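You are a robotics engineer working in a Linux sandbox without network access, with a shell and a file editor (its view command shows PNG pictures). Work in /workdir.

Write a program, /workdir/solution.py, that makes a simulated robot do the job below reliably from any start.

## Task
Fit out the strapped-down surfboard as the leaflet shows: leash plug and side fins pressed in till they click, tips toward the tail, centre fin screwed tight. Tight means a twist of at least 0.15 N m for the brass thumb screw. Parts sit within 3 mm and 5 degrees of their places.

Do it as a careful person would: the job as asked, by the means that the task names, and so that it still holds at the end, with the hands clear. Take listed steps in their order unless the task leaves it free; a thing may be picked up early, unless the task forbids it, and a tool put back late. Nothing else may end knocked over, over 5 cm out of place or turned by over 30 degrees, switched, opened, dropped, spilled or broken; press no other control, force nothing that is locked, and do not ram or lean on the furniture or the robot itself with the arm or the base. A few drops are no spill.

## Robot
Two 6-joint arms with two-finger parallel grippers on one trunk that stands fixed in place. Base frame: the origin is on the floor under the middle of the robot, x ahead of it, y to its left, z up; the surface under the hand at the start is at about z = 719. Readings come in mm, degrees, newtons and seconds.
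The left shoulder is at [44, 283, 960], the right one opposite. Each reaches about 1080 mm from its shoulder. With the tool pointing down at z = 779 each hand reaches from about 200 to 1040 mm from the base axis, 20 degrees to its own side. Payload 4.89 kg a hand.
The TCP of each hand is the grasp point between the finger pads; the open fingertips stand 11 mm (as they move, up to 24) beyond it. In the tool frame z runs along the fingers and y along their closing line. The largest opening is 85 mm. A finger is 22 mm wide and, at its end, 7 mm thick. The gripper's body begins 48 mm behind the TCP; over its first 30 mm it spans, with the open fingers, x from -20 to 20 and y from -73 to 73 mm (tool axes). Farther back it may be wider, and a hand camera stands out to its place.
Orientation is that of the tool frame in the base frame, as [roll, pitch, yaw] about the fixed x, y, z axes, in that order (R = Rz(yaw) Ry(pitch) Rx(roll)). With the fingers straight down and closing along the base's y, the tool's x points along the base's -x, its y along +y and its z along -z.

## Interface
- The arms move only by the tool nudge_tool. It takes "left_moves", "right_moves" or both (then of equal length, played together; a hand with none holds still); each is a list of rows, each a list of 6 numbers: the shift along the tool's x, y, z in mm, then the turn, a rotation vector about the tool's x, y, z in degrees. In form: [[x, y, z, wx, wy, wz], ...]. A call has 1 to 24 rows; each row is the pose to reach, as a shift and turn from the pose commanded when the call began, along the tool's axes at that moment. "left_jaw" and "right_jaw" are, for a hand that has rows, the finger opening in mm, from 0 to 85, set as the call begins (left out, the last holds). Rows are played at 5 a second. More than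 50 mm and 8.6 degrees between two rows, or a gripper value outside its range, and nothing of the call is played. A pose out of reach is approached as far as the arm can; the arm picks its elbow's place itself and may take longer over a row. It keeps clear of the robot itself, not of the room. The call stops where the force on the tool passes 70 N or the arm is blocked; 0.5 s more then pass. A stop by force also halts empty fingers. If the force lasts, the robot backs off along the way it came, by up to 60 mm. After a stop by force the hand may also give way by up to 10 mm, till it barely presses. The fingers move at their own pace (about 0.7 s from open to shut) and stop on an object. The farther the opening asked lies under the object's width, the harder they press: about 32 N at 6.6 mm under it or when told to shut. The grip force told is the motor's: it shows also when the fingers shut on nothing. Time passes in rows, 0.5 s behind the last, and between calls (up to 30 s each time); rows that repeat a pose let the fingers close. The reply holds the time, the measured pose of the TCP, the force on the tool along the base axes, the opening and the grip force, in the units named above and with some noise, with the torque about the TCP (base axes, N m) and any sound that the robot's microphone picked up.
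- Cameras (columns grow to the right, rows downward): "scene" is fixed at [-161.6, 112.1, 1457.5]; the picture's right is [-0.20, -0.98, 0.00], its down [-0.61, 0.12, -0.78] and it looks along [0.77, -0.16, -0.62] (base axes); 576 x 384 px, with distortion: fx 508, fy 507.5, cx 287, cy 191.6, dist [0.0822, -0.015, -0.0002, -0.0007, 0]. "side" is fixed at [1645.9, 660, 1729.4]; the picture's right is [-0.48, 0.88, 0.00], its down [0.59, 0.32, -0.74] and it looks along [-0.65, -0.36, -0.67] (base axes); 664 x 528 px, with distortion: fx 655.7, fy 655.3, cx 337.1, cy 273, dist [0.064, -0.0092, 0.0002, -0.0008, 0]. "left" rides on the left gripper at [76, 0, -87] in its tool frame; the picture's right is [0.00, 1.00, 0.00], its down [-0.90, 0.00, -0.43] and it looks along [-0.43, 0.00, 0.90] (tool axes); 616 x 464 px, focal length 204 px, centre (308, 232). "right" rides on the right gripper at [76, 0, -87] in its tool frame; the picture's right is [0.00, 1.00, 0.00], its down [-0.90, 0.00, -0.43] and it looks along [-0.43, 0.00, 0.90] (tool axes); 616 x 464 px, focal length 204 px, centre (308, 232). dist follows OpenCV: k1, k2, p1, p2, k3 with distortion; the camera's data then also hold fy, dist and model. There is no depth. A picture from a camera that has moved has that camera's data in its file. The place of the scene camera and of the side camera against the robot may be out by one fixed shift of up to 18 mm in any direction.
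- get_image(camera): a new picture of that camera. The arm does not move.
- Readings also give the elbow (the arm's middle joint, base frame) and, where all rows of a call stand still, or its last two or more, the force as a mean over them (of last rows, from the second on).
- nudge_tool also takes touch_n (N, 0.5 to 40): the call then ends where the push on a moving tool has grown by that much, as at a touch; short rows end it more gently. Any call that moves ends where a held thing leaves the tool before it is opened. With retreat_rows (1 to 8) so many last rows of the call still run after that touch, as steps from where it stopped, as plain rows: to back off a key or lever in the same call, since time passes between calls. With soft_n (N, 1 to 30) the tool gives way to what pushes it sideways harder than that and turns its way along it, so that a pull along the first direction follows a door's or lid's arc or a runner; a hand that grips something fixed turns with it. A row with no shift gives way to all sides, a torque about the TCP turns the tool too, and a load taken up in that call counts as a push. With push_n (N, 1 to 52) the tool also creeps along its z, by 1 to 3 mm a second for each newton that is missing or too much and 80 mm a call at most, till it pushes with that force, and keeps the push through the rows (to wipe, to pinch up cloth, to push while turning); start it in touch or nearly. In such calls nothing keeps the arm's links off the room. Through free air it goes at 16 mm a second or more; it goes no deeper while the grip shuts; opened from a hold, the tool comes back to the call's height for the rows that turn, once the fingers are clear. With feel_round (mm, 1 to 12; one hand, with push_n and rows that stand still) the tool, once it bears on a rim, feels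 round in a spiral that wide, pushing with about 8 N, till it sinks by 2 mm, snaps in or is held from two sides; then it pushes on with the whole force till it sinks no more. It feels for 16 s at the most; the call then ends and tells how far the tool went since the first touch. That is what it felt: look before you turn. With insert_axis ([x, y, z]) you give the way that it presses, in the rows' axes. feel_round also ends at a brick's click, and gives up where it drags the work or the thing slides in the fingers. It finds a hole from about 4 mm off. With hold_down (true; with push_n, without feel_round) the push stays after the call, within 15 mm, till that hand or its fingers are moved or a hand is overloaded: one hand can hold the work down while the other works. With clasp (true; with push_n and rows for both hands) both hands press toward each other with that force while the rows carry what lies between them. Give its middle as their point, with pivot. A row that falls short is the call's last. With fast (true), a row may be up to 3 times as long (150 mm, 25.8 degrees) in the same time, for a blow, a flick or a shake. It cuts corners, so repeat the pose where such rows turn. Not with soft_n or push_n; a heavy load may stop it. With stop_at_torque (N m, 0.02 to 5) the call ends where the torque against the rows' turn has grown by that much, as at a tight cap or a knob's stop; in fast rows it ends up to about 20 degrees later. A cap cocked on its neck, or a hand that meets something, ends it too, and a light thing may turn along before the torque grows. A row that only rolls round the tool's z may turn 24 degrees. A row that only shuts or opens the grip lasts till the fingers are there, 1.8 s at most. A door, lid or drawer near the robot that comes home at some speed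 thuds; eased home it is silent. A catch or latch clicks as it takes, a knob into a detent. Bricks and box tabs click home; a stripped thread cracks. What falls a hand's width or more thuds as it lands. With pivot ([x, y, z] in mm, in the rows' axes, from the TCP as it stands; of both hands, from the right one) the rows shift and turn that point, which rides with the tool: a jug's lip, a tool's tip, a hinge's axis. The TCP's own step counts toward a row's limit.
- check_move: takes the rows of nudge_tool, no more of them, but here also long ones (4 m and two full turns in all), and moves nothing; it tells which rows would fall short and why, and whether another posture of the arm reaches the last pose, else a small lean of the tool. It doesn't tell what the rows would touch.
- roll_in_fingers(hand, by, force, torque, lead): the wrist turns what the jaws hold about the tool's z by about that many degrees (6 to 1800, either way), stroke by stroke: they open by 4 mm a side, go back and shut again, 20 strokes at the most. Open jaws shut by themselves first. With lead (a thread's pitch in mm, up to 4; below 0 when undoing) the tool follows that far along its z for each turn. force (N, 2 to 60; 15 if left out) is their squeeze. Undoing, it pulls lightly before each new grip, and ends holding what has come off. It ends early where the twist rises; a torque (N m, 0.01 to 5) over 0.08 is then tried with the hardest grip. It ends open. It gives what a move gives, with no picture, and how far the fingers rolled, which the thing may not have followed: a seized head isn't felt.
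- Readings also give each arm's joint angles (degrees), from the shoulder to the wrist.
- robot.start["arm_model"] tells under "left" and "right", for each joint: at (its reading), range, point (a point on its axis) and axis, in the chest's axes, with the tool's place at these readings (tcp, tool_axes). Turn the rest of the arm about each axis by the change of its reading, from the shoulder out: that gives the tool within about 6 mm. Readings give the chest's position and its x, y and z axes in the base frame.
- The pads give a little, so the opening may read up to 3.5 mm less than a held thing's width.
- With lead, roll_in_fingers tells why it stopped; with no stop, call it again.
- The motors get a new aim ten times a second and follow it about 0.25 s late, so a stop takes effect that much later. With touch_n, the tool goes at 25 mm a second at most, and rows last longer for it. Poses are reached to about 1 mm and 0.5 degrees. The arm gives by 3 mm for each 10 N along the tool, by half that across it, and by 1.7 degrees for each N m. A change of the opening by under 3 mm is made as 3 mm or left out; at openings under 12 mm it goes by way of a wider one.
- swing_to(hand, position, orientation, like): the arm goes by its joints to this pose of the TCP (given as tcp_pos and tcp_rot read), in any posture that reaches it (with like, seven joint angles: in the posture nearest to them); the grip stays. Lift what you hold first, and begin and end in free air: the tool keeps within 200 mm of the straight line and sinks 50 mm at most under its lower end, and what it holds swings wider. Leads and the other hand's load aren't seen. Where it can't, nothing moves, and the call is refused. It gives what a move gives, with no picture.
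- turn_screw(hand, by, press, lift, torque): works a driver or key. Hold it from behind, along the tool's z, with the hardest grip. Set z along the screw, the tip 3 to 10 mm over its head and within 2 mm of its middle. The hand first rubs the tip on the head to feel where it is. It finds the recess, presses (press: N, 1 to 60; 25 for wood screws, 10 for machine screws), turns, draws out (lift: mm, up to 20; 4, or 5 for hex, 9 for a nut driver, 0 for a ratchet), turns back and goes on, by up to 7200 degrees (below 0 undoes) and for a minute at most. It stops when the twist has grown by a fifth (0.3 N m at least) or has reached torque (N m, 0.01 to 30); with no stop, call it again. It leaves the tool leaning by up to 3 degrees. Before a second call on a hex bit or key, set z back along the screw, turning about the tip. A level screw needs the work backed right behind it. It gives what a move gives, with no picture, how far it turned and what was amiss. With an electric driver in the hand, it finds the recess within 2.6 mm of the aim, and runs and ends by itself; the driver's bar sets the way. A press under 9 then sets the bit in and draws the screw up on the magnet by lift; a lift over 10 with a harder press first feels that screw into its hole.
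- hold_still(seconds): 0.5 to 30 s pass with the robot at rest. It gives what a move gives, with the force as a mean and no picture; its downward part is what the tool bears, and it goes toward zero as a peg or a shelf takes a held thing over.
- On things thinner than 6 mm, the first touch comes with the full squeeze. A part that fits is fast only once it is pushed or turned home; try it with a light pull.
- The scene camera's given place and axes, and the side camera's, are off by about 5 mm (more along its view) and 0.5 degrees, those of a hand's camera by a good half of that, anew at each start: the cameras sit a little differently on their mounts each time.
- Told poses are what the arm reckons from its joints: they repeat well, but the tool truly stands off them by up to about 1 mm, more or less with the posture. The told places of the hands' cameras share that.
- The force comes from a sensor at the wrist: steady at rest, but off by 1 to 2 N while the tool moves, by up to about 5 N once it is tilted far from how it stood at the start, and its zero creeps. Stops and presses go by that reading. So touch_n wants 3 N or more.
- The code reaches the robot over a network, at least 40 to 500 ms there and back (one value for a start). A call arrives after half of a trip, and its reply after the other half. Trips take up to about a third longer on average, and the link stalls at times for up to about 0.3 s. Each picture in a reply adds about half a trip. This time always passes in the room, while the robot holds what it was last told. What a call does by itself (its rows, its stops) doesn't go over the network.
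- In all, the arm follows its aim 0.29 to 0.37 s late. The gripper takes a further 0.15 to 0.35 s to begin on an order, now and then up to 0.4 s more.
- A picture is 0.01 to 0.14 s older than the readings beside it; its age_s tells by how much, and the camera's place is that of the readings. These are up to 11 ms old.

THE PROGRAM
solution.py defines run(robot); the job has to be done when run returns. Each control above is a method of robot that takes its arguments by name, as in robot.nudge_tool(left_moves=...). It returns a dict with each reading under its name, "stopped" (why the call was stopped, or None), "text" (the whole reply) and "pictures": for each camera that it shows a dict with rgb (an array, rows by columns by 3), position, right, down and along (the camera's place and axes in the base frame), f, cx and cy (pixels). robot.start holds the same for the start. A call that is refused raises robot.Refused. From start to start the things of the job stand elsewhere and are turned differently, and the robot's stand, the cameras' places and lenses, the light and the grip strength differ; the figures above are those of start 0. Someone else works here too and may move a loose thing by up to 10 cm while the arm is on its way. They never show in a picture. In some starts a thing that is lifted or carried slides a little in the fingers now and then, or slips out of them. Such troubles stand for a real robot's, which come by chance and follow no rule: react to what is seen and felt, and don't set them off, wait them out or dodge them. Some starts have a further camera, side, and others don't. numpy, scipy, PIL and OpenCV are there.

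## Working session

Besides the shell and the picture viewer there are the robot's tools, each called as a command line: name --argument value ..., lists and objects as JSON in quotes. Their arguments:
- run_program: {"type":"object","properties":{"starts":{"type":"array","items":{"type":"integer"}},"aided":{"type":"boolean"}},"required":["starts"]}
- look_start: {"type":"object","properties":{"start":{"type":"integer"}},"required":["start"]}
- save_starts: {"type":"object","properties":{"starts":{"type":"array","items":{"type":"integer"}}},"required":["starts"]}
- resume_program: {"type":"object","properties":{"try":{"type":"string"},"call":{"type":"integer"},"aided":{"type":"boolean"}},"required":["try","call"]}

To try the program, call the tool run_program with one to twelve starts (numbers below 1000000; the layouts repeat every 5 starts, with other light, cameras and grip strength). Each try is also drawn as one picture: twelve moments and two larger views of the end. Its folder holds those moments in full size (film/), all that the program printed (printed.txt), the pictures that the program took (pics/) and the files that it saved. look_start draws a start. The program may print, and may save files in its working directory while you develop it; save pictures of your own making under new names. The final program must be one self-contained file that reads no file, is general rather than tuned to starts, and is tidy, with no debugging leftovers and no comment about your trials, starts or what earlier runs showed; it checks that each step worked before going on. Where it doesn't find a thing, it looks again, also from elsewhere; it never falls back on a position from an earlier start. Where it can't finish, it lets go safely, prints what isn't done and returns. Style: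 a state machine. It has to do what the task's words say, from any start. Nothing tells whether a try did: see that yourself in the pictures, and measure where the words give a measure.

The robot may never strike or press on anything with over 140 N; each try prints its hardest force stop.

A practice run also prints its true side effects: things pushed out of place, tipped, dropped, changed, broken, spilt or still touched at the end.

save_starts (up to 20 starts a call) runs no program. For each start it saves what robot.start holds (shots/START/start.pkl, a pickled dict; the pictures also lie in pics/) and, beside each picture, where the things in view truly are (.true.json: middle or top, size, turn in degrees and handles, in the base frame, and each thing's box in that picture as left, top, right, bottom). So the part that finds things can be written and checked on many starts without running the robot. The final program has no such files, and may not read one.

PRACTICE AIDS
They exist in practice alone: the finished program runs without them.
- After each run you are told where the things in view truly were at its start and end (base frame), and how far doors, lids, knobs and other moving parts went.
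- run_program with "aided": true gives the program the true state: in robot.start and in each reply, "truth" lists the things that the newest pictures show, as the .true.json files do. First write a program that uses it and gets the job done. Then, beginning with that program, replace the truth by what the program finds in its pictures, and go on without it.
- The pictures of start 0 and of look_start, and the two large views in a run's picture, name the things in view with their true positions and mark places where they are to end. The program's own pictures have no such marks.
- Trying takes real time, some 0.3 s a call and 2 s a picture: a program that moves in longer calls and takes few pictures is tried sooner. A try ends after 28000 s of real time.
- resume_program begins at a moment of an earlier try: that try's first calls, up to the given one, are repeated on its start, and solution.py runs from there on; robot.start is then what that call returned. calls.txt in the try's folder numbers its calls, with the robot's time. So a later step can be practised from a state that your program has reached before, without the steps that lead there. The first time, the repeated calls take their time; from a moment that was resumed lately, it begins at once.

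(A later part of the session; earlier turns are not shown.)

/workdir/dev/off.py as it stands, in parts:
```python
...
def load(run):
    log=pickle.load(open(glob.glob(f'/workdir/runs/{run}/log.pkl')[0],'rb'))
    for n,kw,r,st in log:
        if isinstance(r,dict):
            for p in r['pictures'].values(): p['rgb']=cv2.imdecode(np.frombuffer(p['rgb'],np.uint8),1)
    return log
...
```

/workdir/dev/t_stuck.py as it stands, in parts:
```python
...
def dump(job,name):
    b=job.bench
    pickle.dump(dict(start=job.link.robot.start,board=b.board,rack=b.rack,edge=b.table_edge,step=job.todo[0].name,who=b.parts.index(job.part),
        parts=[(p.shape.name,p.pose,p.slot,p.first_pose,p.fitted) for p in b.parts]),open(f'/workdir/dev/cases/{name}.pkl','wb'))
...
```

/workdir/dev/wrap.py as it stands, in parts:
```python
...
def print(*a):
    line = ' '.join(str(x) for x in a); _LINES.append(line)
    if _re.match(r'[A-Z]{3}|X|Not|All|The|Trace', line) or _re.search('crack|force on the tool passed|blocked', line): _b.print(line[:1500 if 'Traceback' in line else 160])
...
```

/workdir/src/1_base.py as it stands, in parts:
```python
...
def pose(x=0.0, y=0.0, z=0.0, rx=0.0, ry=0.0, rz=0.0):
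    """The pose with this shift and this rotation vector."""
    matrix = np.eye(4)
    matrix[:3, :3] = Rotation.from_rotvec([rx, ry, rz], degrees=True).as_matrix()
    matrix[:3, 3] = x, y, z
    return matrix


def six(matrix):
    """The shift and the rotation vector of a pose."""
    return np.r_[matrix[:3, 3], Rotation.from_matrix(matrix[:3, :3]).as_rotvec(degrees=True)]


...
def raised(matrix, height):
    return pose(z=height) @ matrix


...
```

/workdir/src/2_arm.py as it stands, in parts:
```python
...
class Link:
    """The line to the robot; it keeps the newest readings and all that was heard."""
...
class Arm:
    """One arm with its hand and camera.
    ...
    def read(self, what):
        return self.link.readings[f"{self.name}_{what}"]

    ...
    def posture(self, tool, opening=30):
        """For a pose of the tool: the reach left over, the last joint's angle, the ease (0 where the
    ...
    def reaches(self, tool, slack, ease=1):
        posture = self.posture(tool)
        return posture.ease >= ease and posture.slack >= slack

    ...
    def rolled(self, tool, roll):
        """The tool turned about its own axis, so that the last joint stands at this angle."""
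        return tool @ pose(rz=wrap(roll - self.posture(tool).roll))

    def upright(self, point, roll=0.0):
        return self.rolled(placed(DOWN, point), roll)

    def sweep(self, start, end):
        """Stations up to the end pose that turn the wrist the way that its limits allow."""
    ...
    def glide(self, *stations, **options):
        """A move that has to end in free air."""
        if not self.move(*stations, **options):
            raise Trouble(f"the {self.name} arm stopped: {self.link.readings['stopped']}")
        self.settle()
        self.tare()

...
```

```bash
cd /workdir && cat src/3_vision.py
```

```text
# -------------------------------------------------------------------------------- vision

Fit = namedtuple("Fit", "pose share count")


class View:
    """A picture with its camera."""

    def __init__(self, picture, arm=None):
        self.rgb = cv2.GaussianBlur(np.asarray(picture["rgb"], np.float32), (0, 0), 0.7)
        turn = Rotation.from_matrix(np.c_[picture["right"], picture["down"], picture["along"]])
        self.told = pose(*picture["position"], *turn.as_rotvec(degrees=True))
        self.focal = np.array([picture["f"], picture.get("fy", picture["f"])])
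        self.centre = np.array([picture["cx"], picture["cy"]]) - 0.5
        self.bulge = picture.get("dist", (0, 0))[:2]
        self.camera, self.gains = self.told, np.ones(3)
        self.hidden = np.zeros(self.rgb.shape[:2], np.uint8)
        self._likeness = {}
        self.arm = arm  # DBG
        if arm:
            self.camera, self.gains = pose(*-arm.bias) @ self.told @ arm.mount, arm.gains
            self.hide_hand(arm)

    def _stretch(self, flat):
        square = np.minimum(np.sum(flat ** 2, axis=-1, keepdims=True), 2)
        return 1 + self.bulge[0] * square + self.bulge[1] * square ** 2

    def pixels(self, points):
        """Where points given in the camera's frame show."""
        flat = points[..., :2] / np.maximum(points[..., 2:], 1)
        return flat * self._stretch(flat) * self.focal + self.centre

    def project(self, points):
        return self.pixels(apply(inv(self.camera), points))

    def on_level(self, pixels, height):
        """Where the rays of these pixels meet a level plane."""
        flat = (pixels - self.centre) / self.focal
        flat = flat / self._stretch(flat / self._stretch(flat))
        rays = np.c_[flat, np.ones(len(flat))] @ self.camera[:3, :3].T
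        eye = self.camera[:3, 3]
        return eye + rays * (height - eye[2]) / np.minimum(rays[:, 2:], -1e-3)

    def hide(self, points, margin):
        """Leaves what lies behind these points out of all searches."""
        hull = cv2.convexHull(np.clip(self.project(points), -5000, 5000).round().astype(np.int32))
        cv2.fillConvexPoly(self.hidden, hull, 1)
        cv2.polylines(self.hidden, [hull], True, 1, 2 * margin)

    def hide_hand(self, arm):
        for block in hand_blocks(arm.opening):
            self.hide(apply(arm.tool, block), 3 if arm.calibrated else 10)

    def sample(self, pixels, image=None):
        """The values at a grid of pixels, and whether each is in plain sight."""
        grid = np.clip(pixels, -9, 9999).astype(np.float32)
        values = cv2.remap(self.rgb if image is None else image, grid, None, cv2.INTER_LINEAR,
                           borderMode=cv2.BORDER_REPLICATE)
        return values, cv2.remap(self.hidden, grid, None, cv2.INTER_NEAREST, borderValue=1) == 0

    def balance(self, board):
        """Finds the gains that make the board's paint white in this camera."""
        spots = [(x, y, 0) for x in range(-330, 0, 30) for y in (-65, -40, 40, 65)]
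        values, in_sight = self.sample(self.project(apply(board, spots))[None])
        values = values[in_sight]
        values = values[(values.min(axis=1) > 0.6 * values.max(axis=1)) & (values.min(axis=1) > 70)]
        if len(values) >= 8:
            self.gains = np.median(values.mean(axis=1, keepdims=True) / values, axis=0)
        return self.gains

    def likeness(self, shape):
        """From 0 to 1: how much each pixel looks like the paint of this part."""
        if shape not in self._likeness:
            hue, saturation, _ = cv2.split(cv2.cvtColor(np.float32(self.rgb * self.gains), cv2.COLOR_RGB2HSV))
            astray = wrap(hue - shape.paint.hue) / shape.paint.width
            self._likeness[shape] = np.exp(-0.5 * astray ** 2) * np.clip((saturation - shape.paint.dull) / 0.25, 0, 1)
        return self._likeness[shape]


def dark_to_light(inner, outer):
    """Judges the edge of a dark flange on the white board."""
    return (outer.min(axis=-1) > 1.25 * inner.min(axis=-1) + 10) & (inner.min(axis=-1) > 0.5 * inner.max(axis=-1))


def hollow(inner, outer):
    """Judges the edge of the dark well in the plug."""
    return inner[..., 0] < 0.8 * outer[..., 0]


def any_edge(inner, outer):
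    return np.ones(inner.shape[:2])


def paint_ends(colour):
    """Judges edges that have this colour inside and another one outside."""
    def tint(rgb):
        return (rgb + 4) / np.sum(rgb + 4, axis=-1, keepdims=True)

    def judge(inner, outer):
        near, far = (norm(tint(side) - tint(colour), axis=-1) for side in (inner, outer))
        return np.exp(-(near / 0.16) ** 2) * np.clip(0.25 + (far - near) / 0.06, 0.02, 1)
    return judge


def find_edges(view, to_camera, outline, judge, reach):
    """Seeks each sample of an outline within `reach` pixels.

    Returns the points found, their pixels and normals, and how many samples were in sight.
    """
    points = outline[:, 0]
    at, ahead, outside = (view.pixels(apply(to_camera, points + 0.2 * shift))
                          for shift in (0, outline[:, 1], outline[:, 2]))
    along = unit(ahead - at)
    normal = along[:, ::-1] * (1, -1)
    normal *= np.sign(np.sum(normal * (outside - at), axis=1, keepdims=True))
    steps = np.arange(-reach - 2.5, reach + 2.51, 0.5)
    grid = at[:, None] + steps[:, None] * normal[:, None]
    profile = np.mean([view.sample(grid + shift * along[:, None])[0] for shift in (-1, 0, 1)], axis=0)
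    in_sight = view.sample(grid)[1]
    slope = profile[:, 6:-2] - profile[:, 2:-6]
    grey = slope.mean(axis=-1, keepdims=True)
    strength = norm(grey + 2 * (slope - grey), axis=-1)
    score = strength * judge(profile[:, :-8], profile[:, 8:]) * in_sight[:, :-8] * in_sight[:, 8:]
    score *= np.exp(-0.5 * (steps[4:-4] / reach) ** 2)
    peaks = (strength[:, 1:-1] >= strength[:, :-2]) & (strength[:, 1:-1] > strength[:, 2:])
    score = score[:, 1:-1] * peaks
    rows, best = np.arange(len(points)), score.argmax(axis=1)
    before, top, after = (strength[rows, best + i] for i in range(3))
    shift = steps[5:-5][best] + 0.25 * (before - after) / np.minimum(before - 2 * top + after, -1e-6)
    found = score[rows, best] > 7
    pixels = at + shift[:, None] * normal
    return points[found], pixels[found], normal[found], int(in_sight[:, len(steps) // 2].sum())


def adjust(sightings, to_camera, spread, reaches):
    """Finds the numbers that lay outlines on the edges in the pictures.

    sightings: (view, outline, judge); to_camera(numbers, view) poses the outline; spread is how
    far from zero each number is expected.  Returns the numbers, and the share and the count of
    samples that then lie on an edge.
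    """
    spread = np.r_[spread, 0.4]
    free = spread > 0
    scaled = np.zeros(free.sum())

    def numbers(values):
        full = np.zeros(len(spread))
        full[free] = values * spread[free]
        return full[:-1], full[-1]

    def misses(values):
        guess, bloom = numbers(values)
        poses = {view: to_camera(guess, view) for view in views}
        return np.concatenate([np.sum((view.pixels(apply(poses[view], points)) - pixels) * normal, axis=1) + bloom
                               for view, points, pixels, normal, _ in edges])

    def costs(values):
        miss = misses(values) / softness
        return np.r_[np.sign(miss) * np.sqrt(np.log1p(miss ** 2)), values]

    views = {view for view, _, _ in sightings}
    for reach in reaches:
        softness = max(0.6, reach / 4)
        edges = [(view, *find_edges(view, to_camera(numbers(scaled)[0], view), outline, judge, reach))
                 for view, outline, judge in sightings]
        scaled = least_squares(costs, scaled, max_nfev=25).x
    count = int(np.sum(np.abs(misses(scaled)) < 1.2))
    return numbers(scaled)[0], count / max(1, sum(edge[-1] for edge in edges)), count


def fit_pose(sightings, guess, spread, reaches, axes=None):
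    """Refines the pose of a thing; spread is given along and about these axes, or else its own."""
    sightings = [sighting for sighting in sightings if len(sighting[1])]
    if not sightings:
        return Fit(guess, 0.0, 0)
    axes = guess if axes is None else axes
    within = inv(axes) @ guess
    change, share, count = adjust(
        sightings, lambda x, view: inv(view.camera) @ axes @ pose(*x) @ within, spread, reaches)
    return Fit(axes @ pose(*change) @ within, share, count)


def best_of(fits):
    """The fit with the most samples on an edge, less those that found none."""
    return max(fits, key=lambda fit: fit.count * (2 - 1 / max(fit.share, 0.01)) - 1000 * (fit.share < 0.3))


def board_sightings(views):
    return [(view, BOARD_EDGES, dark_to_light) for view in views]


def fit_mount(views, guess):
    """How a hand's camera truly sits on its mount, and the level pose of the board that the views show."""
    found, share, count = adjust(
        board_sightings(views), lambda x, view: inv(view.told @ pose(*x[:6])) @ guess @ pose(*x[6:]),
        (3, 3, 4, 0.5, 0.5, 0.5, 8, 8, 8, 0.1, 0.1, 2), (14, 8, 4, 2, 2))
    return pose(*found[:6]), Fit(guess @ pose(*found[6:9], rz=found[11]), share, count)


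def colour_of(view, shape, where):
    values, in_sight = view.sample(view.project(apply(where, shape.core))[None])
    return np.median(values[in_sight] if in_sight.any() else values[0], axis=0)


def face_in_sight(view, fin, where):
    in_sight = view.sample(view.project(apply(where, fin.core))[None])[1]
    return in_sight.mean() > 0.5 and abs(unit(apply(inv(where), view.camera[:3, 3]))[1]) > 0.45


def fit_part(views, shape, guess, spread, reaches, axes=None, floor=0.0):
    """Refines the pose of a part by what shows of it above the floor's height."""
    sightings = []
    for view in views:
        eye = apply(inv(guess), view.camera[:3, 3])
        outline = shape.outline(eye)
        outline = outline[apply(guess, outline[:, 0])[:, 2] > floor]
        if isinstance(shape, Fin):
            sightings.append((view, outline, paint_ends(colour_of(view, shape, guess))))
        else:
            sightings.append((view, outline, any_edge))
            if unit(eye)[2] > 0.3:
                sightings.append((view, shape.ring, hollow if shape is PLUG else any_edge))
    return fit_pose(sightings, guess, spread, reaches, axes)


def fit_loose_fin(views, fin, guess, floor):
    """Refines the pose of a fin that stands, leans or lies on a floor of this height."""
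    axes = pose(*apply(guess, fin.middle))
    fit = fit_part(views, fin, guess, (4, 4, 4, 4, 4, 4), (6, 3, 2), axes, (floor + 4) * (tilt(guess) < 60))
    flat = fin.flattened(fit.pose, floor)
    lies_flat = gap(flat, fit.pose)[1] < 6 and abs(apply(fit.pose, fin.middle)[2] - floor) < 8
    return fit._replace(pose=flat) if lies_flat else fit


def fit_loose_round(views, shape, guess, floor, height_known=False):
    """Refines the pose of the plug or screw on a floor of this height; an upright plug gets the turn of its bar."""
    axes, rise = pose(*apply(guess, shape.middle)), 0.1 if height_known else 2
    lean, height = min(shape.rests, key=lambda rest: abs(rest[0] - tilt(guess)))
    if abs(lean - tilt(guess)) > 7:
        return fit_part(views, shape, guess, (3, 3, rise, 10, 10, 10), (9, 5, 3, 2), axes, floor - 1)
    guess = axes @ pose(0, 0, 0, *(lean - tilt(guess)) * unit(np.cross(UP, guess[:3, 2]))) @ inv(axes) @ guess
    fit = fit_part(views, shape, guess, (3, 3, rise, 0, 0, 15 * bool(lean % 180)), (6, 3, 2), axes, floor - 1)
    hovers = apply(fit.pose, shape.middle)[2] - floor - height
    where = raised(fit.pose, -hovers * (abs(hovers) < 2))
    return fit._replace(pose=where @ pose(rz=bar_turn(views, where) if shape is PLUG and lean == 0 else 0))


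def paint_share(views, shape, where, spots):
    """How much these spots of a part at this pose would have its own colour in the pictures."""
    samples = [view.sample(view.project(apply(where, spots))[None], view.likeness(shape)) for view in views]
    return sum(values[in_sight].sum() for values, in_sight in samples) / sum(1 + seen.sum() for _, seen in samples)


def board_near(view, board, place):
    """The board's pose as this picture shows it round a place on it, if enough flanges are in sight."""
    point = place[:3, 3] * (1, 1, 0)
    outline = BOARD_EDGES - [point, (0, 0, 0), (0, 0, 0)]
    outline = outline[norm(outline[:, 0], axis=1) < 130]
    fit = fit_pose([(view, outline, dark_to_light)], board @ pose(*point), (1.5, 1.5, 0.7, 0, 0, 0.3), (4, 2, 2))
    print('  board near', six(inv(board @ pose(*point)) @ fit.pose), round(fit.share, 2), fit.count)  # DBG
    return fit.pose @ pose(*-point) if fit.share > 0.6 and fit.count > 25 else board


def find_board(view, height):
    """Matches dark patches on white with the pattern of the flanges; its scale gives the height."""
    white = cv2.morphologyEx(view.rgb.min(axis=2), cv2.MORPH_CLOSE, np.ones((41, 41), np.uint8))
    dark = (view.rgb.max(axis=2) < 0.65 * white) & (white > 60) & (view.hidden == 0)
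    count, labels, stats, _ = cv2.connectedComponentsWithStats(dark.astype(np.uint8))
    patches = []
    for label in range(1, count):
        if 12 < stats[label, cv2.CC_STAT_AREA] < 8000:
            flat = view.on_level(np.argwhere(labels == label)[:, ::-1], height)[:, :2]
            middle, size, _ = cv2.minAreaRect(flat.astype(np.float32))
            if 18 < max(size) < 260 and 12 < min(size) < 60:
                patches.append((complex(*middle), max(size)))
    if len(patches) < 3:
        return None
    middles, lengths = (np.array(column) for column in zip(*patches))
    pattern = FLANGES[:, 0] + 1j * FLANGES[:, 1]
    best, match = 2.3, None
    for i, j in itertools.permutations(range(len(patches)), 2):
        for a, b in itertools.combinations(range(len(pattern)), 2):
            turn = (middles[i] - middles[j]) / (pattern[a] - pattern[b])
            if 0.65 < abs(turn) < 1.5:
                expected = (pattern - pattern[a]) * turn + middles[i]
                miss = np.abs(expected[:, None] - middles) + 0.5 * np.abs(FLANGES[:, 2:3] * abs(turn) - lengths)
                score = np.maximum(0, 1 - miss.min(axis=1) / 20).sum()
                if score > best:
                    best, match = score, (expected[0], turn)
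    if match is None:
        return None
    cup, turn = match
    eye = view.camera[:3, 3]
    guess = pose(*(eye + ((cup.real, cup.imag, height) - eye) / abs(turn)), rz=np.angle(turn, deg=True))
    fit = fit_pose(board_sightings([view]), guess, (10, 10, 10, 0, 0, 3), (5, 3, 2))
    return fit if fit.share > 0.5 and fit.count > 120 else None


def level_grid(frame, half, pitch):
    ticks = np.arange(-half, half + 0.01, pitch)
    x, y = np.meshgrid(ticks, ticks)
    return apply(frame, np.dstack([x, y, np.zeros_like(x)]))


def find_rack(views, around, half, pitch, turns):
    """Seeks a teal fin between side fins of either colour, on a level grid round a pose.

    Returns the rack's pose, the fin in each slot and a score from 0 to 1.
    """
    grid = level_grid(around, half + 150, pitch)
    evidence = {}
    for fin in (TEAL, ORANGE, YELLOW):
        paint = [view.likeness(fin) for view in views]
        evidence[fin] = []
        for spot in fin.core:
            values, in_sight = np.swapaxes([view.sample(view.project(grid + UP * spot[2]), image)
                                            for view, image in zip(views, paint)], 0, 1)
            doubt = 0.3
            mean = (np.sum(np.sqrt(values) * in_sight, axis=0) / (in_sight.sum(axis=0) + doubt)) ** 2
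            evidence[fin].append(mean.astype(np.float32))

    def blade(fin, y, turn):
        shifts = apply(pose(rz=turn), fin.core + (0, y, 0))[:, :2] / pitch
        return np.mean([cv2.warpAffine(layer, np.c_[np.eye(2), -shift], layer.shape)
                        for layer, shift in zip(evidence[fin], shifts)], axis=0)

    orders = [order[:2] + (TEAL,) + order[2:] for order in set(itertools.permutations((ORANGE, YELLOW) * 2))]
    best = (None, None, 0.0)
    for turn in turns:
        scores = {(fin, y): np.log(blade(fin, y, turn) + 0.02)
                  for y in RACK_SLOTS for fin in ((ORANGE, YELLOW) if y else (TEAL,))}
        for order in orders:
            total = np.exp((sum(scores[key] for key in zip(order, RACK_SLOTS)) + scores[TEAL, 0]) / 6)
            cell = np.unravel_index(total.argmax(), total.shape)
            if total[cell] > best[2]:
                best = placed(around @ pose(rz=turn), grid[cell]), order, total[cell]
    return best


def fit_rack(views, guess, stock, spread, reaches):
    """Refines the rack's pose by its bolts and by the fins in it; stock maps a slot's y to its fin."""
    bolts = np.vstack([ring_edges(bolt, 4, 12) for bolt in RACK_BOLTS])
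    sightings = [(view, bolts, any_edge) for view in views]
    for view, (y, fin) in itertools.product(views, stock.items()):
        outline = fin.outline(apply(inv(guess @ pose(y=y)), view.camera[:3, 3]))
        outline = outline[outline[:, 0, 2] > 0]
        if fin is TEAL:
            outline = np.vstack([outline, TONGUE_EDGES])
        sightings.append((view, outline + [(0, y, 0), (0, 0, 0), (0, 0, 0)],
                          paint_ends(colour_of(view, fin, guess @ pose(y=y)))))
    return fit_pose(sightings, guess, spread, reaches)


def round_spots(views, shape, ground):
    """The points of a grid over which two views see a patch like this round part, the likeliest first."""
    middles = ground + 12 * UP
    scores = []
    for view in views:
        ray = unit(middles - view.camera[:3, 3])
        across = unit(np.cross(ray, view.camera[:3, 1]))
        paint, bounded, painted = view.likeness(shape), 0, 0
        for x, y, _ in ring_edges((0, 0, 0), 1, 12)[:, 0]:
            inner, outer = (view.project(middles + radius * (x * across + y * np.cross(ray, across))) for radius in (8.5, 17))
            (within, in_sight), (around, _) = view.sample(inner), view.sample(outer)
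            bounded += np.minimum(5 * norm(within - around, axis=-1) / (norm(around, axis=-1) + 20), 1) * in_sight / 12
            painted += view.sample(inner, paint)[0] * (1 - 0.5 * view.sample(outer, paint)[0]) / 12
        scores.append(cv2.blur(bounded ** 3 * (0.1 + np.minimum(painted, 0.4)), (2, 2)))
    total = np.sort(scores, axis=0)[-2:].prod(axis=0)
    peaks = (total == ndimage.maximum_filter(total, 7)) & (total > 0.002)
    print('  spots', -np.sort(-total[peaks])[:6] * 100)  # DBG
    return ground[peaks][np.argsort(-total[peaks])]


def bar_turn(views, plug):
    """The turn of the plug's bright bar against the pose given."""
    turns, across = np.arange(-110, 110, 1.0), np.arange(-4, 4.1, 0.25)
    spots = np.array([[(x, y, -3.0) for x in (-7, -6, -5, -4, 4, 5, 6, 7)] for y in across])
    points = np.array([apply(plug @ pose(rz=turn), spots) for turn in turns])
    values = sum(view.sample(view.project(points).reshape(len(turns), -1, 2))[0] for view in views)
    light = values[..., 1:].reshape(len(turns), len(across), -1).mean(axis=2)
    return wrap(turns[ndimage.gaussian_filter(light, (5, 3), mode="constant").max(axis=1).argmax()], 180)


def resting_poses(shape, point, rests):
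    """The poses of a round part on this point of the ground, for each tilt and height given."""
    return [pose(*point + UP * height, rz=turn) @ pose(ry=-lean) @ pose(*-shape.middle)
            for lean, height in rests for turn in range(0, 360, 30 if lean % 180 else 360)]


def fin_poses(views, fin, ground, upright):
    """The likeliest poses of a fin that lies, leans or stands over a grid of points on the ground.

    Many poses climb at random toward having the fin's colour inside their outline and not round it.
    """
    chance = np.random.default_rng(0)
    paints = [np.float32(np.where(view.hidden, 0.3, view.likeness(fin))) for view in views]
    spots = np.vstack([fin.corners, fin.inside]) - fin.middle

    def contrast(middles, turns):
        points = middles[:, None] + spots @ turns.inv().as_matrix()
        total = 0
        for view, paint in zip(views, paints):
            outline, inside = np.split(view.project(points), [len(fin.corners)], axis=1)
            outward = (np.roll(outline, -1, axis=1) - np.roll(outline, 1, axis=1))[..., ::-1] * (1, -1)
            outward *= np.sign(np.sum(outward * outline, axis=(1, 2), keepdims=True))
            for sign, pixels in ((1, inside), (-1, outline + 3 * unit(outward))):
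                total += sign * cv2.remap(paint, np.float32(pixels), None, cv2.INTER_LINEAR).mean(axis=1)
        return total / len(views)

    points = np.vstack([ground[::2, ::2] + UP * height for height in (4, 35, 55)])
    votes = sum(np.prod(view.sample(view.project(points), paint), axis=0) for view, paint in zip(views, paints))
    weights = np.float64(votes).ravel() ** 6 + 1e-9
    count = 8000
    middles = chance.choice(points.reshape(-1, 3), 3 * count, p=weights / weights.sum())
    turns = Rotation.concatenate([
        Rotation.from_rotvec(chance.normal(0, 0.1, (count, 3))) * Rotation.from_matrix(upright[:3, :3]),
        Rotation.from_euler("xz", np.c_[chance.choice((-90, 90), count), chance.uniform(0, 360, count)], degrees=True),
        Rotation.from_quat(chance.normal(size=(count, 4)))])
    kept = (np.argsort(-contrast(middles, turns).reshape(3, count))[:, :60] + count * np.c_[0:3]).ravel()
    for stride in np.geomspace(12, 0.8, 40):
        brood = np.repeat(kept, 10)
        steps = chance.normal(size=(len(brood), 6)) * stride * (np.arange(len(brood)) % 10 > 0)[:, None]
        middles = middles[brood] + 0.6 * steps[:, :3]
        turns = Rotation.from_rotvec(steps[:, 3:], degrees=True) * turns[brood]
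        scores = contrast(middles, turns)
        kept = scores.reshape(-1, 10).argmax(axis=1) + np.arange(0, len(brood), 10)
    poses = []
    for i in kept[np.argsort(-scores[kept])]:
        found = pose(*middles[i], *turns[i].as_rotvec(degrees=True)) @ pose(*-fin.middle)
        if scores[i] > 0.2 and all(sum(gap(found, other)) > 30 for other in poses):
            poses.append(found)
            if len(poses) < 4: print('  fin pose', round(scores[i], 2), six(found))  # DBG
    return poses[:6]
```

```bash
cd /workdir && cat dev/build.sh && cat dev/x_edge.py && cat dev/inject.py dev/i_fins.py dev/i_all.py && cat dev/ed.py && ls dev && cat dev/brief.sh
```

```text
#!/bin/bash
# build.sh [final | extra files]
cd /workdir
if [ "$1" = final ]; then cat src/*.py | grep -v '# DBG$' > solution.py; else cat src/*.py "$@" dev/wrap.py > solution.py; fi
python3 -c "
import ast;ast.parse(open('solution.py').read());exec(open('solution.py').read(),{})" && wc -l solution.py
def run(robot):
    r=robot.start; h='left' if r['left_tcp_pos'][2]<r['right_tcp_pos'][2] else 'right'
    aim=[pose(*r[h+'_tcp_pos'],*Rotation.from_euler('xyz',r[h+'_tcp_rot'],degrees=True).as_rotvec(degrees=True))]
    fin=FIN
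    old=fin.chord@pose(rx=SIDE*50)@DOWN@pose(z=10-fingertip(fin.chord_width),rz=TURN); P=aim[0]@inv(old); print(round(tilt(P)),six(old@DOWN).round())
    def go(*st,step=20,rest=2,**k):
        rows=rows_through([aim[0],*st],step); rows+=[(rows or aim)[-1]]*rest
        r=robot.nudge_tool(**{h+'_moves':[six(inv(aim[0])@x).tolist() for x in rows]},**{h+'_'+a:b for a,b in k.items()}); aim[0]=rows[-1]
        if r['stopped']: print('STOP',r['stopped'][-90:-50]); raise SystemExit
        return r
    def truth():
        t=[t for t in robot.get_image(camera=h)['truth'] if fin.name in t['name']]; t=min(t,key=lambda t:norm(t['centre']-aim[0][:3,3])); return np.int64(t['centre']),int(t['yaw']),t['tilt']
    s=fin.height/ORANGE.height
    P0=P; t0=truth()
    try:
      for lean,bite in TESTS:
        t=truth(); P=pose(*t[0][:2],0,rz=t[1]-t0[1])@pose(*-t0[0][:2],0)@P0; print('test',lean,bite,t)
        T=P@pose(42.9*s,0,90.2*s,ry=43)@pose(rx=SIDE*lean)@DOWN@pose(z=bite-fingertip(36*s),rz=TURN)
        go(raised(aim[0],30),raised(T,30),jaw=60); go(T,step=8); r=go(jaw=0,rest=7); print(lean,r[h+'_grip_width'],r[h+'_gripper_force'],truth())
        go(raised(T,26),step=5)
        for i in range(2): go(raised(T,90),step=30); r=go(raised(T,26),step=30,rest=20)
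        robot.hold_still(seconds=30)
        print('  ',r[h+'_grip_width'],truth())
        go(T,step=5); go(jaw=60,rest=7)
    except SystemExit: pass


# ---- development: lets parts fall on the way, to practise the recovery
_bring, _calibrate = Job.bring, Job.study_rack
def _study(self):
    r = _calibrate(self)
    self.rng = np.random.default_rng(int(abs(sum(self.link.robot.start['left_tcp_pos'])) * 10) + SALT)
    self.todo = [s for s in self.todo if s.name in KEEP]
    self.dropped = []
    return r
def bring(self, tool):
    name = self.todo[0].name
    if DROP.count(name) > self.dropped.count(name) and self.place.final:
        self.dropped.append(name); self.setbacks = self.rounds = 0
        arm = self.arm
        self.park(self.bench.other(arm))
        rows = rows_through([arm.aim] + self.way_to(arm, arm.within_reach(tool, 2), arm.opening, self.part, self.held), 30)
        length = np.cumsum([0] + [gap(a, b)[0] for a, b in zip(rows, rows[1:])])
        k = max(1, int(np.searchsorted(length, self.rng.uniform(*WHERE) * length[-1])))
        arm.glide(*rows[:k], step=31)
        print('INJECT', name, apply(inv(self.bench.board), arm.aim[:3, 3]).round())
        arm.move(*rows[k:k + 4], step=31, jaw=85)
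    _bring(self, tool)
def give_up(self):
    print('SKIP', self.todo[0].name)
    if self.held is not None: self.let_go()
    self.part.fitted, self.part.suspects, self.setbacks, self.rounds, self.shunned = True, [], 0, 0, []
    self.todo.pop(0)
    return State.CHOOSE
Job.bring, Job.study_rack, Job.give_up = bring, _study, give_up
SETBACKS_PER_STEP = 4
SALT = 0
WHERE = (0.15, 0.9)
KEEP = DROP = ("centre fin", "far front fin", "near front fin", "far rear fin", "near rear fin")
SALT = 1
WHERE = (0.03, 0.95)
DROP = ("centre fin", "far front fin", "near front fin", "far rear fin", "near rear fin")
KEEP = DROP + ("leash plug", "thumb screw")

def sub(f,a,b):
    s=open(f).read(); assert s.count(a)==1,(f,a,s.count(a)); open(f,'w').write(s.replace(a,b))
def cut(f,a,b,new):
    s=open(f).read(); i=s.index(a); j=s.index(b,i) if b else len(s); open(f,'w').write(s[:i]+new+s[j:])
BASE,ARM,VIS,PLAN,JOB=('/workdir/src/'+f for f in ('1_base.py','2_arm.py','3_vision.py','4_plan.py','5_job.py'))
brief.sh
build.sh
calls.py
cases
e1.py
e2.py
e3.py
e4.py
e5.py
ed.py
i_all.py
i_fins.py
i_plug.py
i_round.py
i_screw.py
inject.py
lib0.py
mont.py
off.py
sim_drop.py
t1.py
t2.py
t3.py
t4.py
t5.py
t6.py
t_case.py
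t_cover.py
t_drop.py
t_drops.py
t_exp.py
t_plan.py
t_round.py
t_route.py
t_screw.py
t_shape.py
t_start.py
t_stuck.py
t_why.py
vis0.py
wrap.py
x0.pkl
x1.py
x_edge.py
x_flat.py
#!/bin/bash
# brief.sh run [from-pattern] [to-pattern]
sed -n "/${2:-choose}/,/${3:-^All}/p" /workdir/runs/$1/dbg.txt | grep -v -E "^   press|fin pose|    fit|board near|spots|== .*(recover|choose|carry|grasp|drag|set_down|press|inspect)" | sed -E 's/  +/ /g; s/nudge_tool ..stopped in//; s/the force on the tool changed.*/touch/; s/; the commanded.*//; s/([0-9]{2,})\.[0-9]+/\1/g; s/ side fin| centre fin//; s/\[ /[/g; s/([0-9])\. /\1 /g' | cut -c1-150
```

```bash
cd /workdir && cat dev/t_drops.py dev/t_plan.py && cat dev/wrap*.py 2>/dev/null | head -120
```

```text
exec(open('/workdir/dev/sim_drop.py').read().split("if __name__=='__main__':\n    N=")[0])
R=pickle.load(open('/workdir/dev/cases/drops.pkl','rb'))
def dropped(n):
    i,k,u,w=R[n]; b,s,p=staged(i,k); p.slot=None; p.pose=b.board@w
    if isinstance(p.shape,Fin):
        floor=b.ground(apply(p.pose,p.shape.balance))[2]; flat=p.shape.flattened(p.pose,floor)
        if gap(flat,p.pose)[1]<6 and abs(apply(p.pose,p.shape.middle)[2]-floor)<8: p.pose=flat
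    elif 5<tilt(p.pose)<175: p.pose=pose(*p.pose[:3,3],rz=heading(-p.pose[:3,2]))@pose(ry=-round(tilt(p.pose)/2+.1)*2)
    p.turn_seen=tilt(p.pose)<3
    return b,s,p
def label(n):
    i,k,u,w=R[n]; sh=leaflet(1)[k].shape; m=apply(w,sh.middle)
    return '%d L%d k%d u%.2f %s t%d h%d'%(n,i,k,u,m.round().astype(int),tilt(w),heading(w[:3,2]))
def one(n):
    if apply(R[n][3],leaflet(1)[R[n][1]].shape.middle)[2]<-100: return n,['FLOOR']
    return n,chain2(*dropped(n))
if __name__=='__main__':
    try: old=pickle.load(open('/workdir/dev/cases/res.pkl','rb'))
    except: old={}
    a=sys.argv[1]
    ns=range(len(R)) if a=='all' else [n for n,o in old.items() if o[-1][0] in 'NL'] if a=='bad' else list(map(int,sys.argv[1:]))
    for n,o in Pool().imap(one,ns,1):
        old[n]=o
        if o[-1][0] in 'NLF' or a not in('all','bad'): print(label(n),' '.join(o),flush=True)
    pickle.dump(old,open('/workdir/dev/cases/res.pkl','wb'))
    print([sum(o[-1][0] in 'NL' for n,o in old.items() if R[n][1]==k) for k in range(7)],'of',len(R))
exec(open('/workdir/dev/off.py').read())
def world(i):
    s=pickle.load(open(f'/workdir/shots/{i}/start.pkl','rb')); link=Link(types.SimpleNamespace(start=s)); arms=[Arm(link,n) for n in('left','right')]
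    T={t['name']:t for t in json.load(open(f'/workdir/shots/{i}/pics/000_scene.true.json'))['things']}; t=T['teal centre fin']
    K=pose(*t['centre'],rz=t['yaw'])@pose(8.5,0,-60); B=K@pose(-355.5,69,71.7)
    b=Bench(arms,B); b.stock_rack(K,(YELLOW,ORANGE,TEAL,YELLOW,ORANGE))
    b.parts+=[Part(PLUG,K@pose(-95,-40,17)),Part(SCREW,K@pose(*RACK_SCREW))]
    for a in arms: park(a)
    b.table_edge=233
    return b
def park(a): a.aim=a.upright(a.base+(390,a.side*180,140))
def chain(b,step,parts,verbose=True):
    places=places_for(step,b.far_side); out=[]
    for k in range(5):
        t0=time.time()
        for a in b.arms: park(a)
        for allowed in (places[:1],places):
            move,part=min([(b.plan(p,allowed),p) for p in parts],key=lambda x:x[0].cost)
            if move.cost<np.inf: break
        else: return out+['NOPLAN']
        parts=[part]; c,arm,g,part.pose,place=move; part.slot=None; t1=time.time()
        try:
            b.route(arm,part.pose@g.hold@pose(z=-g.run_in),85)
            arm.aim=arm.within_reach(raised(part.pose@g.hold,26),1)
            r=b.route(arm,arm.within_reach(raised(b.board@place.pose@g.hold,40+place.sunk),2),np.mean(g.width),part,inv(g.hold))
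        except Trouble as e: return out+['NOROUTE%d'%(gap(arm.aim,part.pose@g.hold)[0]<50)]
        part.pose=b.board@place.pose; t2=time.time()
        arm.aim=arm.within_reach(part.pose@g.hold@pose(z=-g.run_in),1)
        top=apply(part.pose,part.shape.core).mean(axis=0)
        lk=b.lookout(b.arms,top,[(b.board@pose(rz=x)@pose(ry=55))[:3,2] for x in (90,-90)],170,part)
        if verbose: print('  ',step.name,arm.name,'cost',round(c),'grip',six(g.hold@DOWN).round(),'to',six(place.pose).round(),'top',round(max(x[2,3] for x in r)-b.board[2,3]),'look',lk and (lk[0].name,apply(inv(part.pose)@lk[1],CAMERA).round()),'%.1f %.1f %.1f'%(t1-t0,t2-t1,time.time()-t2))
        out.append('%s%d%s'%(arm.name[0],g.cost,'' if place.final else '>s' if place.sunk else '>g'))
        if place.final and g.firm: return out
    return out+['LOOP']
if __name__=='__main__':
  for i in range(5):
    b=world(i); print('layout',i)
    for step in leaflet(b.far_side):
        parts=[p for p in b.parts if p.shape is step.shape and not p.fitted]
        o=chain(b,step,parts)
        if o[-1][0] in 'NL': print(o)
        [p for p in parts if p.slot is None][0].fitted=True


# ======================= development wrapper (not part of the final program)
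import pickle as _pk, traceback as _tb, re as _re
np.set_printoptions(precision=2, suppress=True, linewidth=200)
_run = run
class _Rec:
    def __init__(s, robot):
        s._r = robot; s.start = robot.start; s.Refused = robot.Refused; s.log = []; s.truth = robot.start.get('truth'); s.n = 0
        s._keep('start', {}, robot.start)
    def _keep(s, name, kw, r):
        d = dict(r)
        d['pictures'] = {k: {**p, 'rgb': cv2.imencode('.png', np.asarray(p['rgb']))[1].tobytes()} for k, p in r.get('pictures', {}).items()}
        s.log.append((name, kw, d, _STATE[0]))
    def __getattr__(s, name):
        def f(**kw):
            s.n += 1
            try:
                r = getattr(s._r, name)(**kw)
            except s.Refused as e:
                s.log.append((name, kw, str(e), _STATE[0])); raise
            s._keep(name, kw, r)
            if name == 'get_image' and r.get('truth'): s.truth = r['truth']
            x = [l for l in r['text'].split('\n') if _re.match('heard|stopped', l)]
            if x: print('      #%d' % s.n, name, [l[:150] for l in x])
            return r
        return f
_STATE = ['']
REC = [None]
def truth_of(part, near=None):
    T = [t for t in (REC[0].truth or []) if part.shape.name in t['name']]
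    if near is not None and T: T = [min(T, key=lambda t: norm(np.array(t['centre']) - apply(near, part.shape.hull).mean(0)))]
    return ' '.join('T%s y%d t%d f%d' % (np.array(t['centre'], int), t['yaw'], t['tilt'], t['foot_top_z'][0]) for t in T)
def expect(part, where):
    h = part.shape.hull
    return 'E%s y%.1f t%.1f f%.1f' % (apply(where, (h.max(0) + h.min(0)) / 2).round(1), heading(where[:3, 0]), tilt(where), apply(where, h)[:, 2].min())
import builtins as _b
_LINES = []
def print(*a):
    line = ' '.join(str(x) for x in a); _LINES.append(line)
    if _re.match(r'[A-Z]{3}|X|Not|All|The|Trace', line) or _re.search('crack|force on the tool passed|blocked', line): _b.print(line[:1500 if 'Traceback' in line else 160])
def _wrap_state(name):
    f = getattr(Job, name)
    def g(self):
        _STATE[0] = name
        if name not in QUIET: print('== #%d t=%.0f %s' % (REC[0].n, self.link.readings['t'], name))
        return f(self)
    setattr(Job, name, g)
QUIET = ()
for _s in State:
    if hasattr(Job, _s.name.lower()): _wrap_state(_s.name.lower())
def run(robot):
    REC[0] = rec = _Rec(robot)
    try:
        _run(rec)
    except Exception:
        print(_tb.format_exc())
    finally:
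        open('dbg.txt', 'w').write('\n'.join(_LINES) + '\n')
        _b.print('snaps', sum('snap' in l for l in _LINES), 'tight', sum('rose to the torque' in l and '#' in l for l in _LINES))
        _pk.dump(rec.log, open('log.pkl', 'wb'))
```

```bash
cd /workdir && grep -l "fell short" runs/*/dbg.txt | while read f; do echo $f; grep -B3 "fell short" $f | cut -c1-200 | head -14; done | tail -60; cat dev/calls.py; grep -l check_move dev/*.py
```

```text
Lies [363.64 -14.09 -33.37] 0.0 0 [-86.37  19.63]
SEARCH: the left arm fell short by 971 mm
runs/016_start2/dbg.txt
  shut 0.0 27.4 [ 0.21  1.1  12.99] [ 6.99 -1.77 -7.28  0.72  0.71  0.39]
GRASP: the orange side fin is not in the fingers
== #414 t=1179 recover
RECOVER: the right arm fell short by 10 mm
--
  shut 14.1 33.1 [-3.4  -0.81 13.53] [ 3.16  1.41 -7.98 -0.98  0.3  -0.65]
GRASP: the yellow side fin is not in the fingers
== #545 t=1530 recover
RECOVER: the right arm fell short by 8 mm
--
  shut 0.0 26.9 [-1.92  0.73 10.35] [ 3.21  0.55 -7.81 -0.27  0.26 -0.17]
GRASP: the yellow side fin is not in the fingers
== #630 t=1770 recover
RECOVER: the left arm fell short by 9 mm
runs/020_start5/dbg.txt
Moved [  6.78  -0.7  -18.6   -0.79   1.48  -5.09] 0.35 over table 4.0 92.7
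      #160 nudge_tool ["stopped in row 10 (left hand): the force on the tool changed by as much as was asked; the commanded pose now lies on the row's line, as far along as t"]
X yellow side fin corner at w85.1 g0 F1 z19.2 | shut w0.0 g31 F5 z7.0 | up w0.0 g31 F0 z14.0 | up w0.0 g31 F1 z53.7 | 20s w0.0 g32 F1 z53.6 | T[494  44 722] y-141 t91 f717 | down w0.0 g31 F36 z6.5
CHOOSE: the left arm fell short by 15 mm
runs/020_start6/dbg.txt
Moved [ 37.03   0.9   30.01   0.81 -12.62   0.75] 0.83 over table 2.2 91.6
      #93 nudge_tool ['stopped in row 6 (right hand): the held thing left the tool; the commanded pose is now the measured one']
X orange side fin C1b at w85.3 g0 F0 z3.2 | shut w69.5 g38 F6 z1.5 | up w68.4 g32 F-2 z6.0 | LOST w25.9 g36 F14 z20.5
CHOOSE: the right arm fell short by 15 mm
runs/020_start7/dbg.txt
  shut 0.0 22.7 [-1.54 -0.55 16.36] [-5.22 -0.31 -9.83  0.08 -0.58 -0.01]
CHOOSE: the teal centre fin is not in the fingers
== #111 t=344 recover
RECOVER: the right arm fell short by 11 mm
--
  shut 0.0 23.3 [-0.82  0.05 14.19] [ -4.37  -0.16 -10.15   0.2   -0.69  -0.14]
CHOOSE: the teal centre fin is not in the fingers
== #138 t=424 recover
RECOVER: the right arm fell short by 11 mm
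--
  shut 0.0 23.7 [-1.43 -0.37 17.61] [ -4.75   0.22 -10.12  -0.01  -0.55  -0.05]
CHOOSE: the teal centre fin is not in the fingers
== #165 t=506 recover
RECOVER: the right arm fell short by 11 mm
runs/025_start0/dbg.txt
== #241 t=662 choose
centre fin left cost 212 slot None grip [13.5  0.  87.3  0.  -0.   0. ] True to [-113.1    0.     1.2    0.     0.     0. ] True
== #241 t=662 locate
LOCATE: the right arm fell short by 12 mm
runs/029_start4/dbg.txt
== #875 t=2975 show
  shown [ 0.32  0.63 -1.37  3.02 -0.24  4.03] 0.78 77 3 E[678.2 371.7 904.5] y-117.2 t3.1 f851.7 T[679 372 904] y-118 t1 f850
== #882 t=2992 carry
CARRY: the left arm fell short by 94 mm
--
== #887 t=3027 show
  shown [ 0.66  0.54  0.5  -1.86  0.22 -1.98] 0.8 140 3 E[443.6 -79.4 834.1] y-122.6 t2.0 f781.4 T[444 -78 833] y-121 t3 f779
== #894 t=3042 carry
CARRY: the left arm fell short by 91 mm
== #897 t=3064 give_up
SKIP far rear fin
GIVE_UP: the left arm fell short by 33 mm
exec(open('/workdir/dev/off.py').read())
V,B,log=views_of(sys.argv[1]); h=sys.argv[2]; I=inv(B[h])
for i in range(int(sys.argv[3]),int(sys.argv[4])+1):
    n,kw,r,st=log[i]
    if isinstance(r,dict) and h+'_moves' in kw:
        T=I@pose(*r[h+'_tcp_pos'],*Rotation.from_euler('xyz',r[h+'_tcp_rot'],degrees=True).as_rotvec(degrees=True))
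        print(i,st,len(kw[h+'_moves']),r[h+'_grip_width'],T[:3,3].round(1),T[:3,2],'F',(np.array(r[h+'_wrist_force'])@B[h][:3,:3]).round(1),'M',(np.array(r[h+'_wrist_torque'])@B[h][:3,:3]),(r.get('stopped') or '')[:20])
if len(sys.argv)>5: save('/tmp/a.png',tile([V[max(k for k in V if k<=int(a))].rgb for a in sys.argv[5:]],3))
```

```bash
cd /workdir && cat > /tmp/q.py <<'E'
exec(open('/workdir/dev/off.py').read())
log=pickle.load(open('/workdir/runs/029_start4/log.pkl','rb'))
for i in (884,885,886,895,896,897):
    n,kw,r,st=log[i]
    if isinstance(r,dict) and 'left_tcp_pos' in r: print(i,st,[len(v) for k,v in kw.items() if 'moves' in k],r['left_tcp_pos'],r['left_tcp_rot'],r['left_joint angles'],[l for l in r['text'].split('\n') if not l.startswith(('left_','right_','t:','chest'))])
E
python3 /tmp/q.py
cat > dev/x_chk.py <<'E'
def run(robot):
    link=Link(robot); arm=Arm(link,'left')
    def chk(*st):
        r=robot.check_move(left_moves=[six(inv(arm.aim)@s).tolist() for s in st]); print('X',len(st),{k:v for k,v in r.items() if k not in('pictures','truth','text')}); 
        for i in range(0,len(r['text']),150): print('X  ',r['text'][i:i+150].replace('\n','|'))
    chk(raised(arm.aim,30))
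    chk(raised(arm.aim,30),pose(x=900)@arm.aim,arm.aim)
    for p,yaw in (((600,300,800),0),((600,300,800),-40),((500,-100,800),-40),((450,100,760),-30)):
      for roll in (90,-90):
        T=arm.rolled(pose(*p,rz=yaw)@pose(ry=90),roll); print('X',p,yaw,roll,arm.posture(T)[:3]); chk(*arm.sweep(arm.aim,T))
E
dev/build.sh dev/x_chk.py
```

```text
884 carry [16] [663.5, 371.4, 924.7] [131.4, 62.2, 103.7] [-26.5, 37.7, 0.0, 132.4, 233.0, 42.6, -42.2] ["right joints allow a turn about the tool's z of: [170.0, -170.0]"]
885 carry [24] [482.6, -48.0, 849.4] [136.2, 60.0, 104.4] [40.2, 49.9, 0.0, 123.9, 242.1, 101.7, -17.2] ["left joints allow a turn about the tool's z of: [150.0, -190.0]"]
886 carry [10] [429.1, -78.0, 849.2] [136.2, 60.0, 104.4] [48.5, 49.9, 0.0, 123.8, 241.2, 109.3, -14.0] ["left hand out of reach, approached as far as the arm can: row 4 (row 4: the arm would meet the robot's body; short by 20.0 mm and 0.0 degrees)", "left joints allow a turn about the tool's z of: [160.0, -190.0]"]
895 carry [24] [429.1, -78.1, 854.5] [136.2, 60.0, 104.4] [48.5, 49.0, 0.0, 124.0, 240.6, 109.3, -14.0] ["right joints allow a turn about the tool's z of: [160.0, -180.0]"]
896 carry [4] [429.1, -78.0, 854.5] [136.2, 60.0, 104.4] [48.5, 49.0, 0.0, 124.0, 240.6, 109.3, -14.0] ["right joints allow a turn about the tool's z of: [170.0, -170.0]"]
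897 carry [8] [424.5, -76.3, 854.3] [136.2, 60.0, 104.4] [48.8, 49.0, 0.0, 124.7, 241.1, 109.5, -13.9] ["left hand out of reach, approached as far as the arm can: row 2 (row 2: the arm would meet the robot's body; short by 19.0 mm and 1.0 degrees)", "left joints allow a turn about the tool's z of: [160.0, -190.0]"]
1952 solution.py
```

run_program --starts '[0]' --aided true

```text
start 0: the program ran to its end; ended at 1 s after 10 calls; force stops 0; side effects: none; picture: runs/035_start0/film.png
truly, at the start (base frame, mm): teal centre fin middle [439.0, -121.0, 798.0], turned -129.0 degrees; orange side fin middle [386.0, -103.0, 787.0], turned -129.0 degrees; orange side fin middle [510.0, -203.0, 787.0], turned -129.0 degrees; yellow side fin middle [346.0, -68.0, 776.0], turned -129.0 degrees; yellow side fin middle [470.0, -168.0, 776.0], turned -129.0 degrees; brass thumb screw middle [415.0, 11.0, 741.0], turned -129.0 degrees; red leash plug middle [465.0, -30.0, 746.0], turned -133.0 degrees; leaflet middle [791.0, -195.0, 852.0], turned -130.0 degrees
truly, at the end (base frame, mm): teal centre fin middle [439.0, -121.0, 798.0], turned -129.0 degrees; orange side fin middle [386.0, -103.0, 787.0], turned -129.0 degrees; orange side fin middle [510.0, -203.0, 787.0], turned -129.0 degrees; yellow side fin middle [346.0, -68.0, 776.0], turned -129.0 degrees; yellow side fin middle [470.0, -168.0, 776.0], turned -129.0 degrees; brass thumb screw middle [415.0, 11.0, 741.0], turned -129.0 degrees; red leash plug middle [465.0, -30.0, 746.0], turned -133.0 degrees; leaflet middle [791.0, -195.0, 852.0], turned -130.0 degrees
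houlder); short by 30.0 mm and 16.0 degrees; another posture
X   left hand would fall short: row 3 (row 3: joint 4 at its end (1 is at the shoulder); short by 30.0 mm and 16.0 degrees; another posture of the arm rea
X   ches the last pose)
X (600, 300, 800) -40 90 (np.float64(396.6491551306094), np.float64(89.99999999999996), np.float64(0.05147668692770252))
X 4 {'stopped': None, 'left hand would fall short': 'row 4 (row 4: joint 4 at its end (1 is at the shoulder); short by 11.0 mm and 12.0 degrees; another posture
X   left hand would fall short: row 4 (row 4: joint 4 at its end (1 is at the shoulder); short by 11.0 mm and 12.0 degrees; another posture of the arm rea
X   ches the last pose)
X (600, 300, 800) -40 -90 (np.float64(396.6491551306094), np.float64(-90.00000000000001), np.float64(0.05147668692770252))
X 3 {'stopped': None, 'left hand would fall short': 'row 3 (row 3: joint 4 at its end (1 is at the shoulder); short by 9.0 mm and 4.0 degrees; another posture o
X   left hand would fall short: row 3 (row 3: joint 4 at its end (1 is at the shoulder); short by 9.0 mm and 4.0 degrees; another posture of the arm reach
X   es the last pose)
X (500, -100, 800) -40 90 (np.float64(319.68350637739684), np.float64(89.99999999999999), np.float64(8.200000000000001))
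X 4 {'stopped': None, 'every row is in reach': ''}
X   every row is in reach
X (500, -100, 800) -40 -90 (np.float64(319.68350637739684), np.float64(-89.99999999999999), np.float64(8.200000000000001))
X 3 {'stopped': None, 'every row is in reach': ''}
X   every row is in reach
X (450, 100, 760) -30 90 (np.float64(437.20506406564306), np.float64(89.99999999999999), np.float64(3.7613064871923645))
X 4 {'stopped': None, 'left hand would fall short': 'row 4 (row 4: joint 4 at its end (1 is at the shoulder); short by 78.0 mm and 37.0 degrees; another posture
X   left hand would fall short: row 4 (row 4: joint 4 at its end (1 is at the shoulder); short by 78.0 mm and 37.0 degrees; another posture of the arm rea
X   ches the last pose)
X (450, 100, 760) -30 -90 (np.float64(437.20506406564306), np.float64(-89.99999999999999), np.float64(3.7613064871923645))
X 3 {'stopped': None, 'left hand would fall short': 'row 3 (row 3: joint 4 at its end (1 is at the shoulder); short by 73.0 mm and 22.0 degrees; another posture
X   left hand would fall short: row 3 (row 3: joint 4 at its end (1 is at the shoulder); short by 73.0 mm and 22.0 degrees; another posture of the arm rea
X   ches the last pose)
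snaps 0 tight 0
```

```bash
cd /workdir && cat > dev/x_chk.py <<'E'
def run(robot):
    link=Link(robot); arms=[Arm(link,n) for n in('left','right')]; rng=np.random.default_rng(0); out=[]
    for arm in arms:
        arm.glide(*arm.sweep(arm.aim,arm.upright(arm.base + (390, arm.side * 180, 140))))
    for arm in arms:
      n=0
      while n<500:
        p=rng.uniform((250,-450,720),(800,600,1000)); T=arm.rolled(pose(*p,rz=rng.uniform(-180,180)*rng.choice((1,.4)))@pose(ry=180-95*rng.uniform()**.5),rng.uniform(-120,120))
        if not arm.reaches(T,2,0): continue
        n+=1; st=arm.sweep(arm.aim,raised(T,150))+[T]
        r=robot.check_move(**{arm.name+'_moves':[six(inv(arm.aim)@s).tolist() for s in st]}); out.append((arm.name,st,r['text']))
    import pickle; pickle.dump(out,open('chk.pkl','wb'))
E
dev/build.sh dev/x_chk.py
```

```text
1954 solution.py
```

run_program --starts '[0]' --aided true

```text
start 0: the program ran to its end; ended at 131 s after 1002 calls; force stops 0; side effects: none; picture: runs/036_start0/film.png
truly, at the start (base frame, mm): teal centre fin middle [439.0, -121.0, 798.0], turned -129.0 degrees; orange side fin middle [386.0, -103.0, 787.0], turned -129.0 degrees; orange side fin middle [510.0, -203.0, 787.0], turned -129.0 degrees; yellow side fin middle [346.0, -68.0, 776.0], turned -129.0 degrees; yellow side fin middle [470.0, -168.0, 776.0], turned -129.0 degrees; brass thumb screw middle [415.0, 11.0, 741.0], turned -129.0 degrees; red leash plug middle [465.0, -30.0, 746.0], turned -133.0 degrees; leaflet middle [791.0, -195.0, 852.0], turned -130.0 degrees
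truly, at the end (base frame, mm): teal centre fin middle [439.0, -121.0, 798.0], turned -129.0 degrees; orange side fin middle [386.0, -103.0, 787.0], turned -129.0 degrees; orange side fin middle [510.0, -203.0, 787.0], turned -129.0 degrees; yellow side fin middle [346.0, -68.0, 776.0], turned -129.0 degrees; yellow side fin middle [470.0, -168.0, 776.0], turned -129.0 degrees; brass thumb screw middle [415.0, 11.0, 741.0], turned -129.0 degrees; red leash plug middle [465.0, -30.0, 746.0], turned -133.0 degrees
snaps 0 tight 0
```

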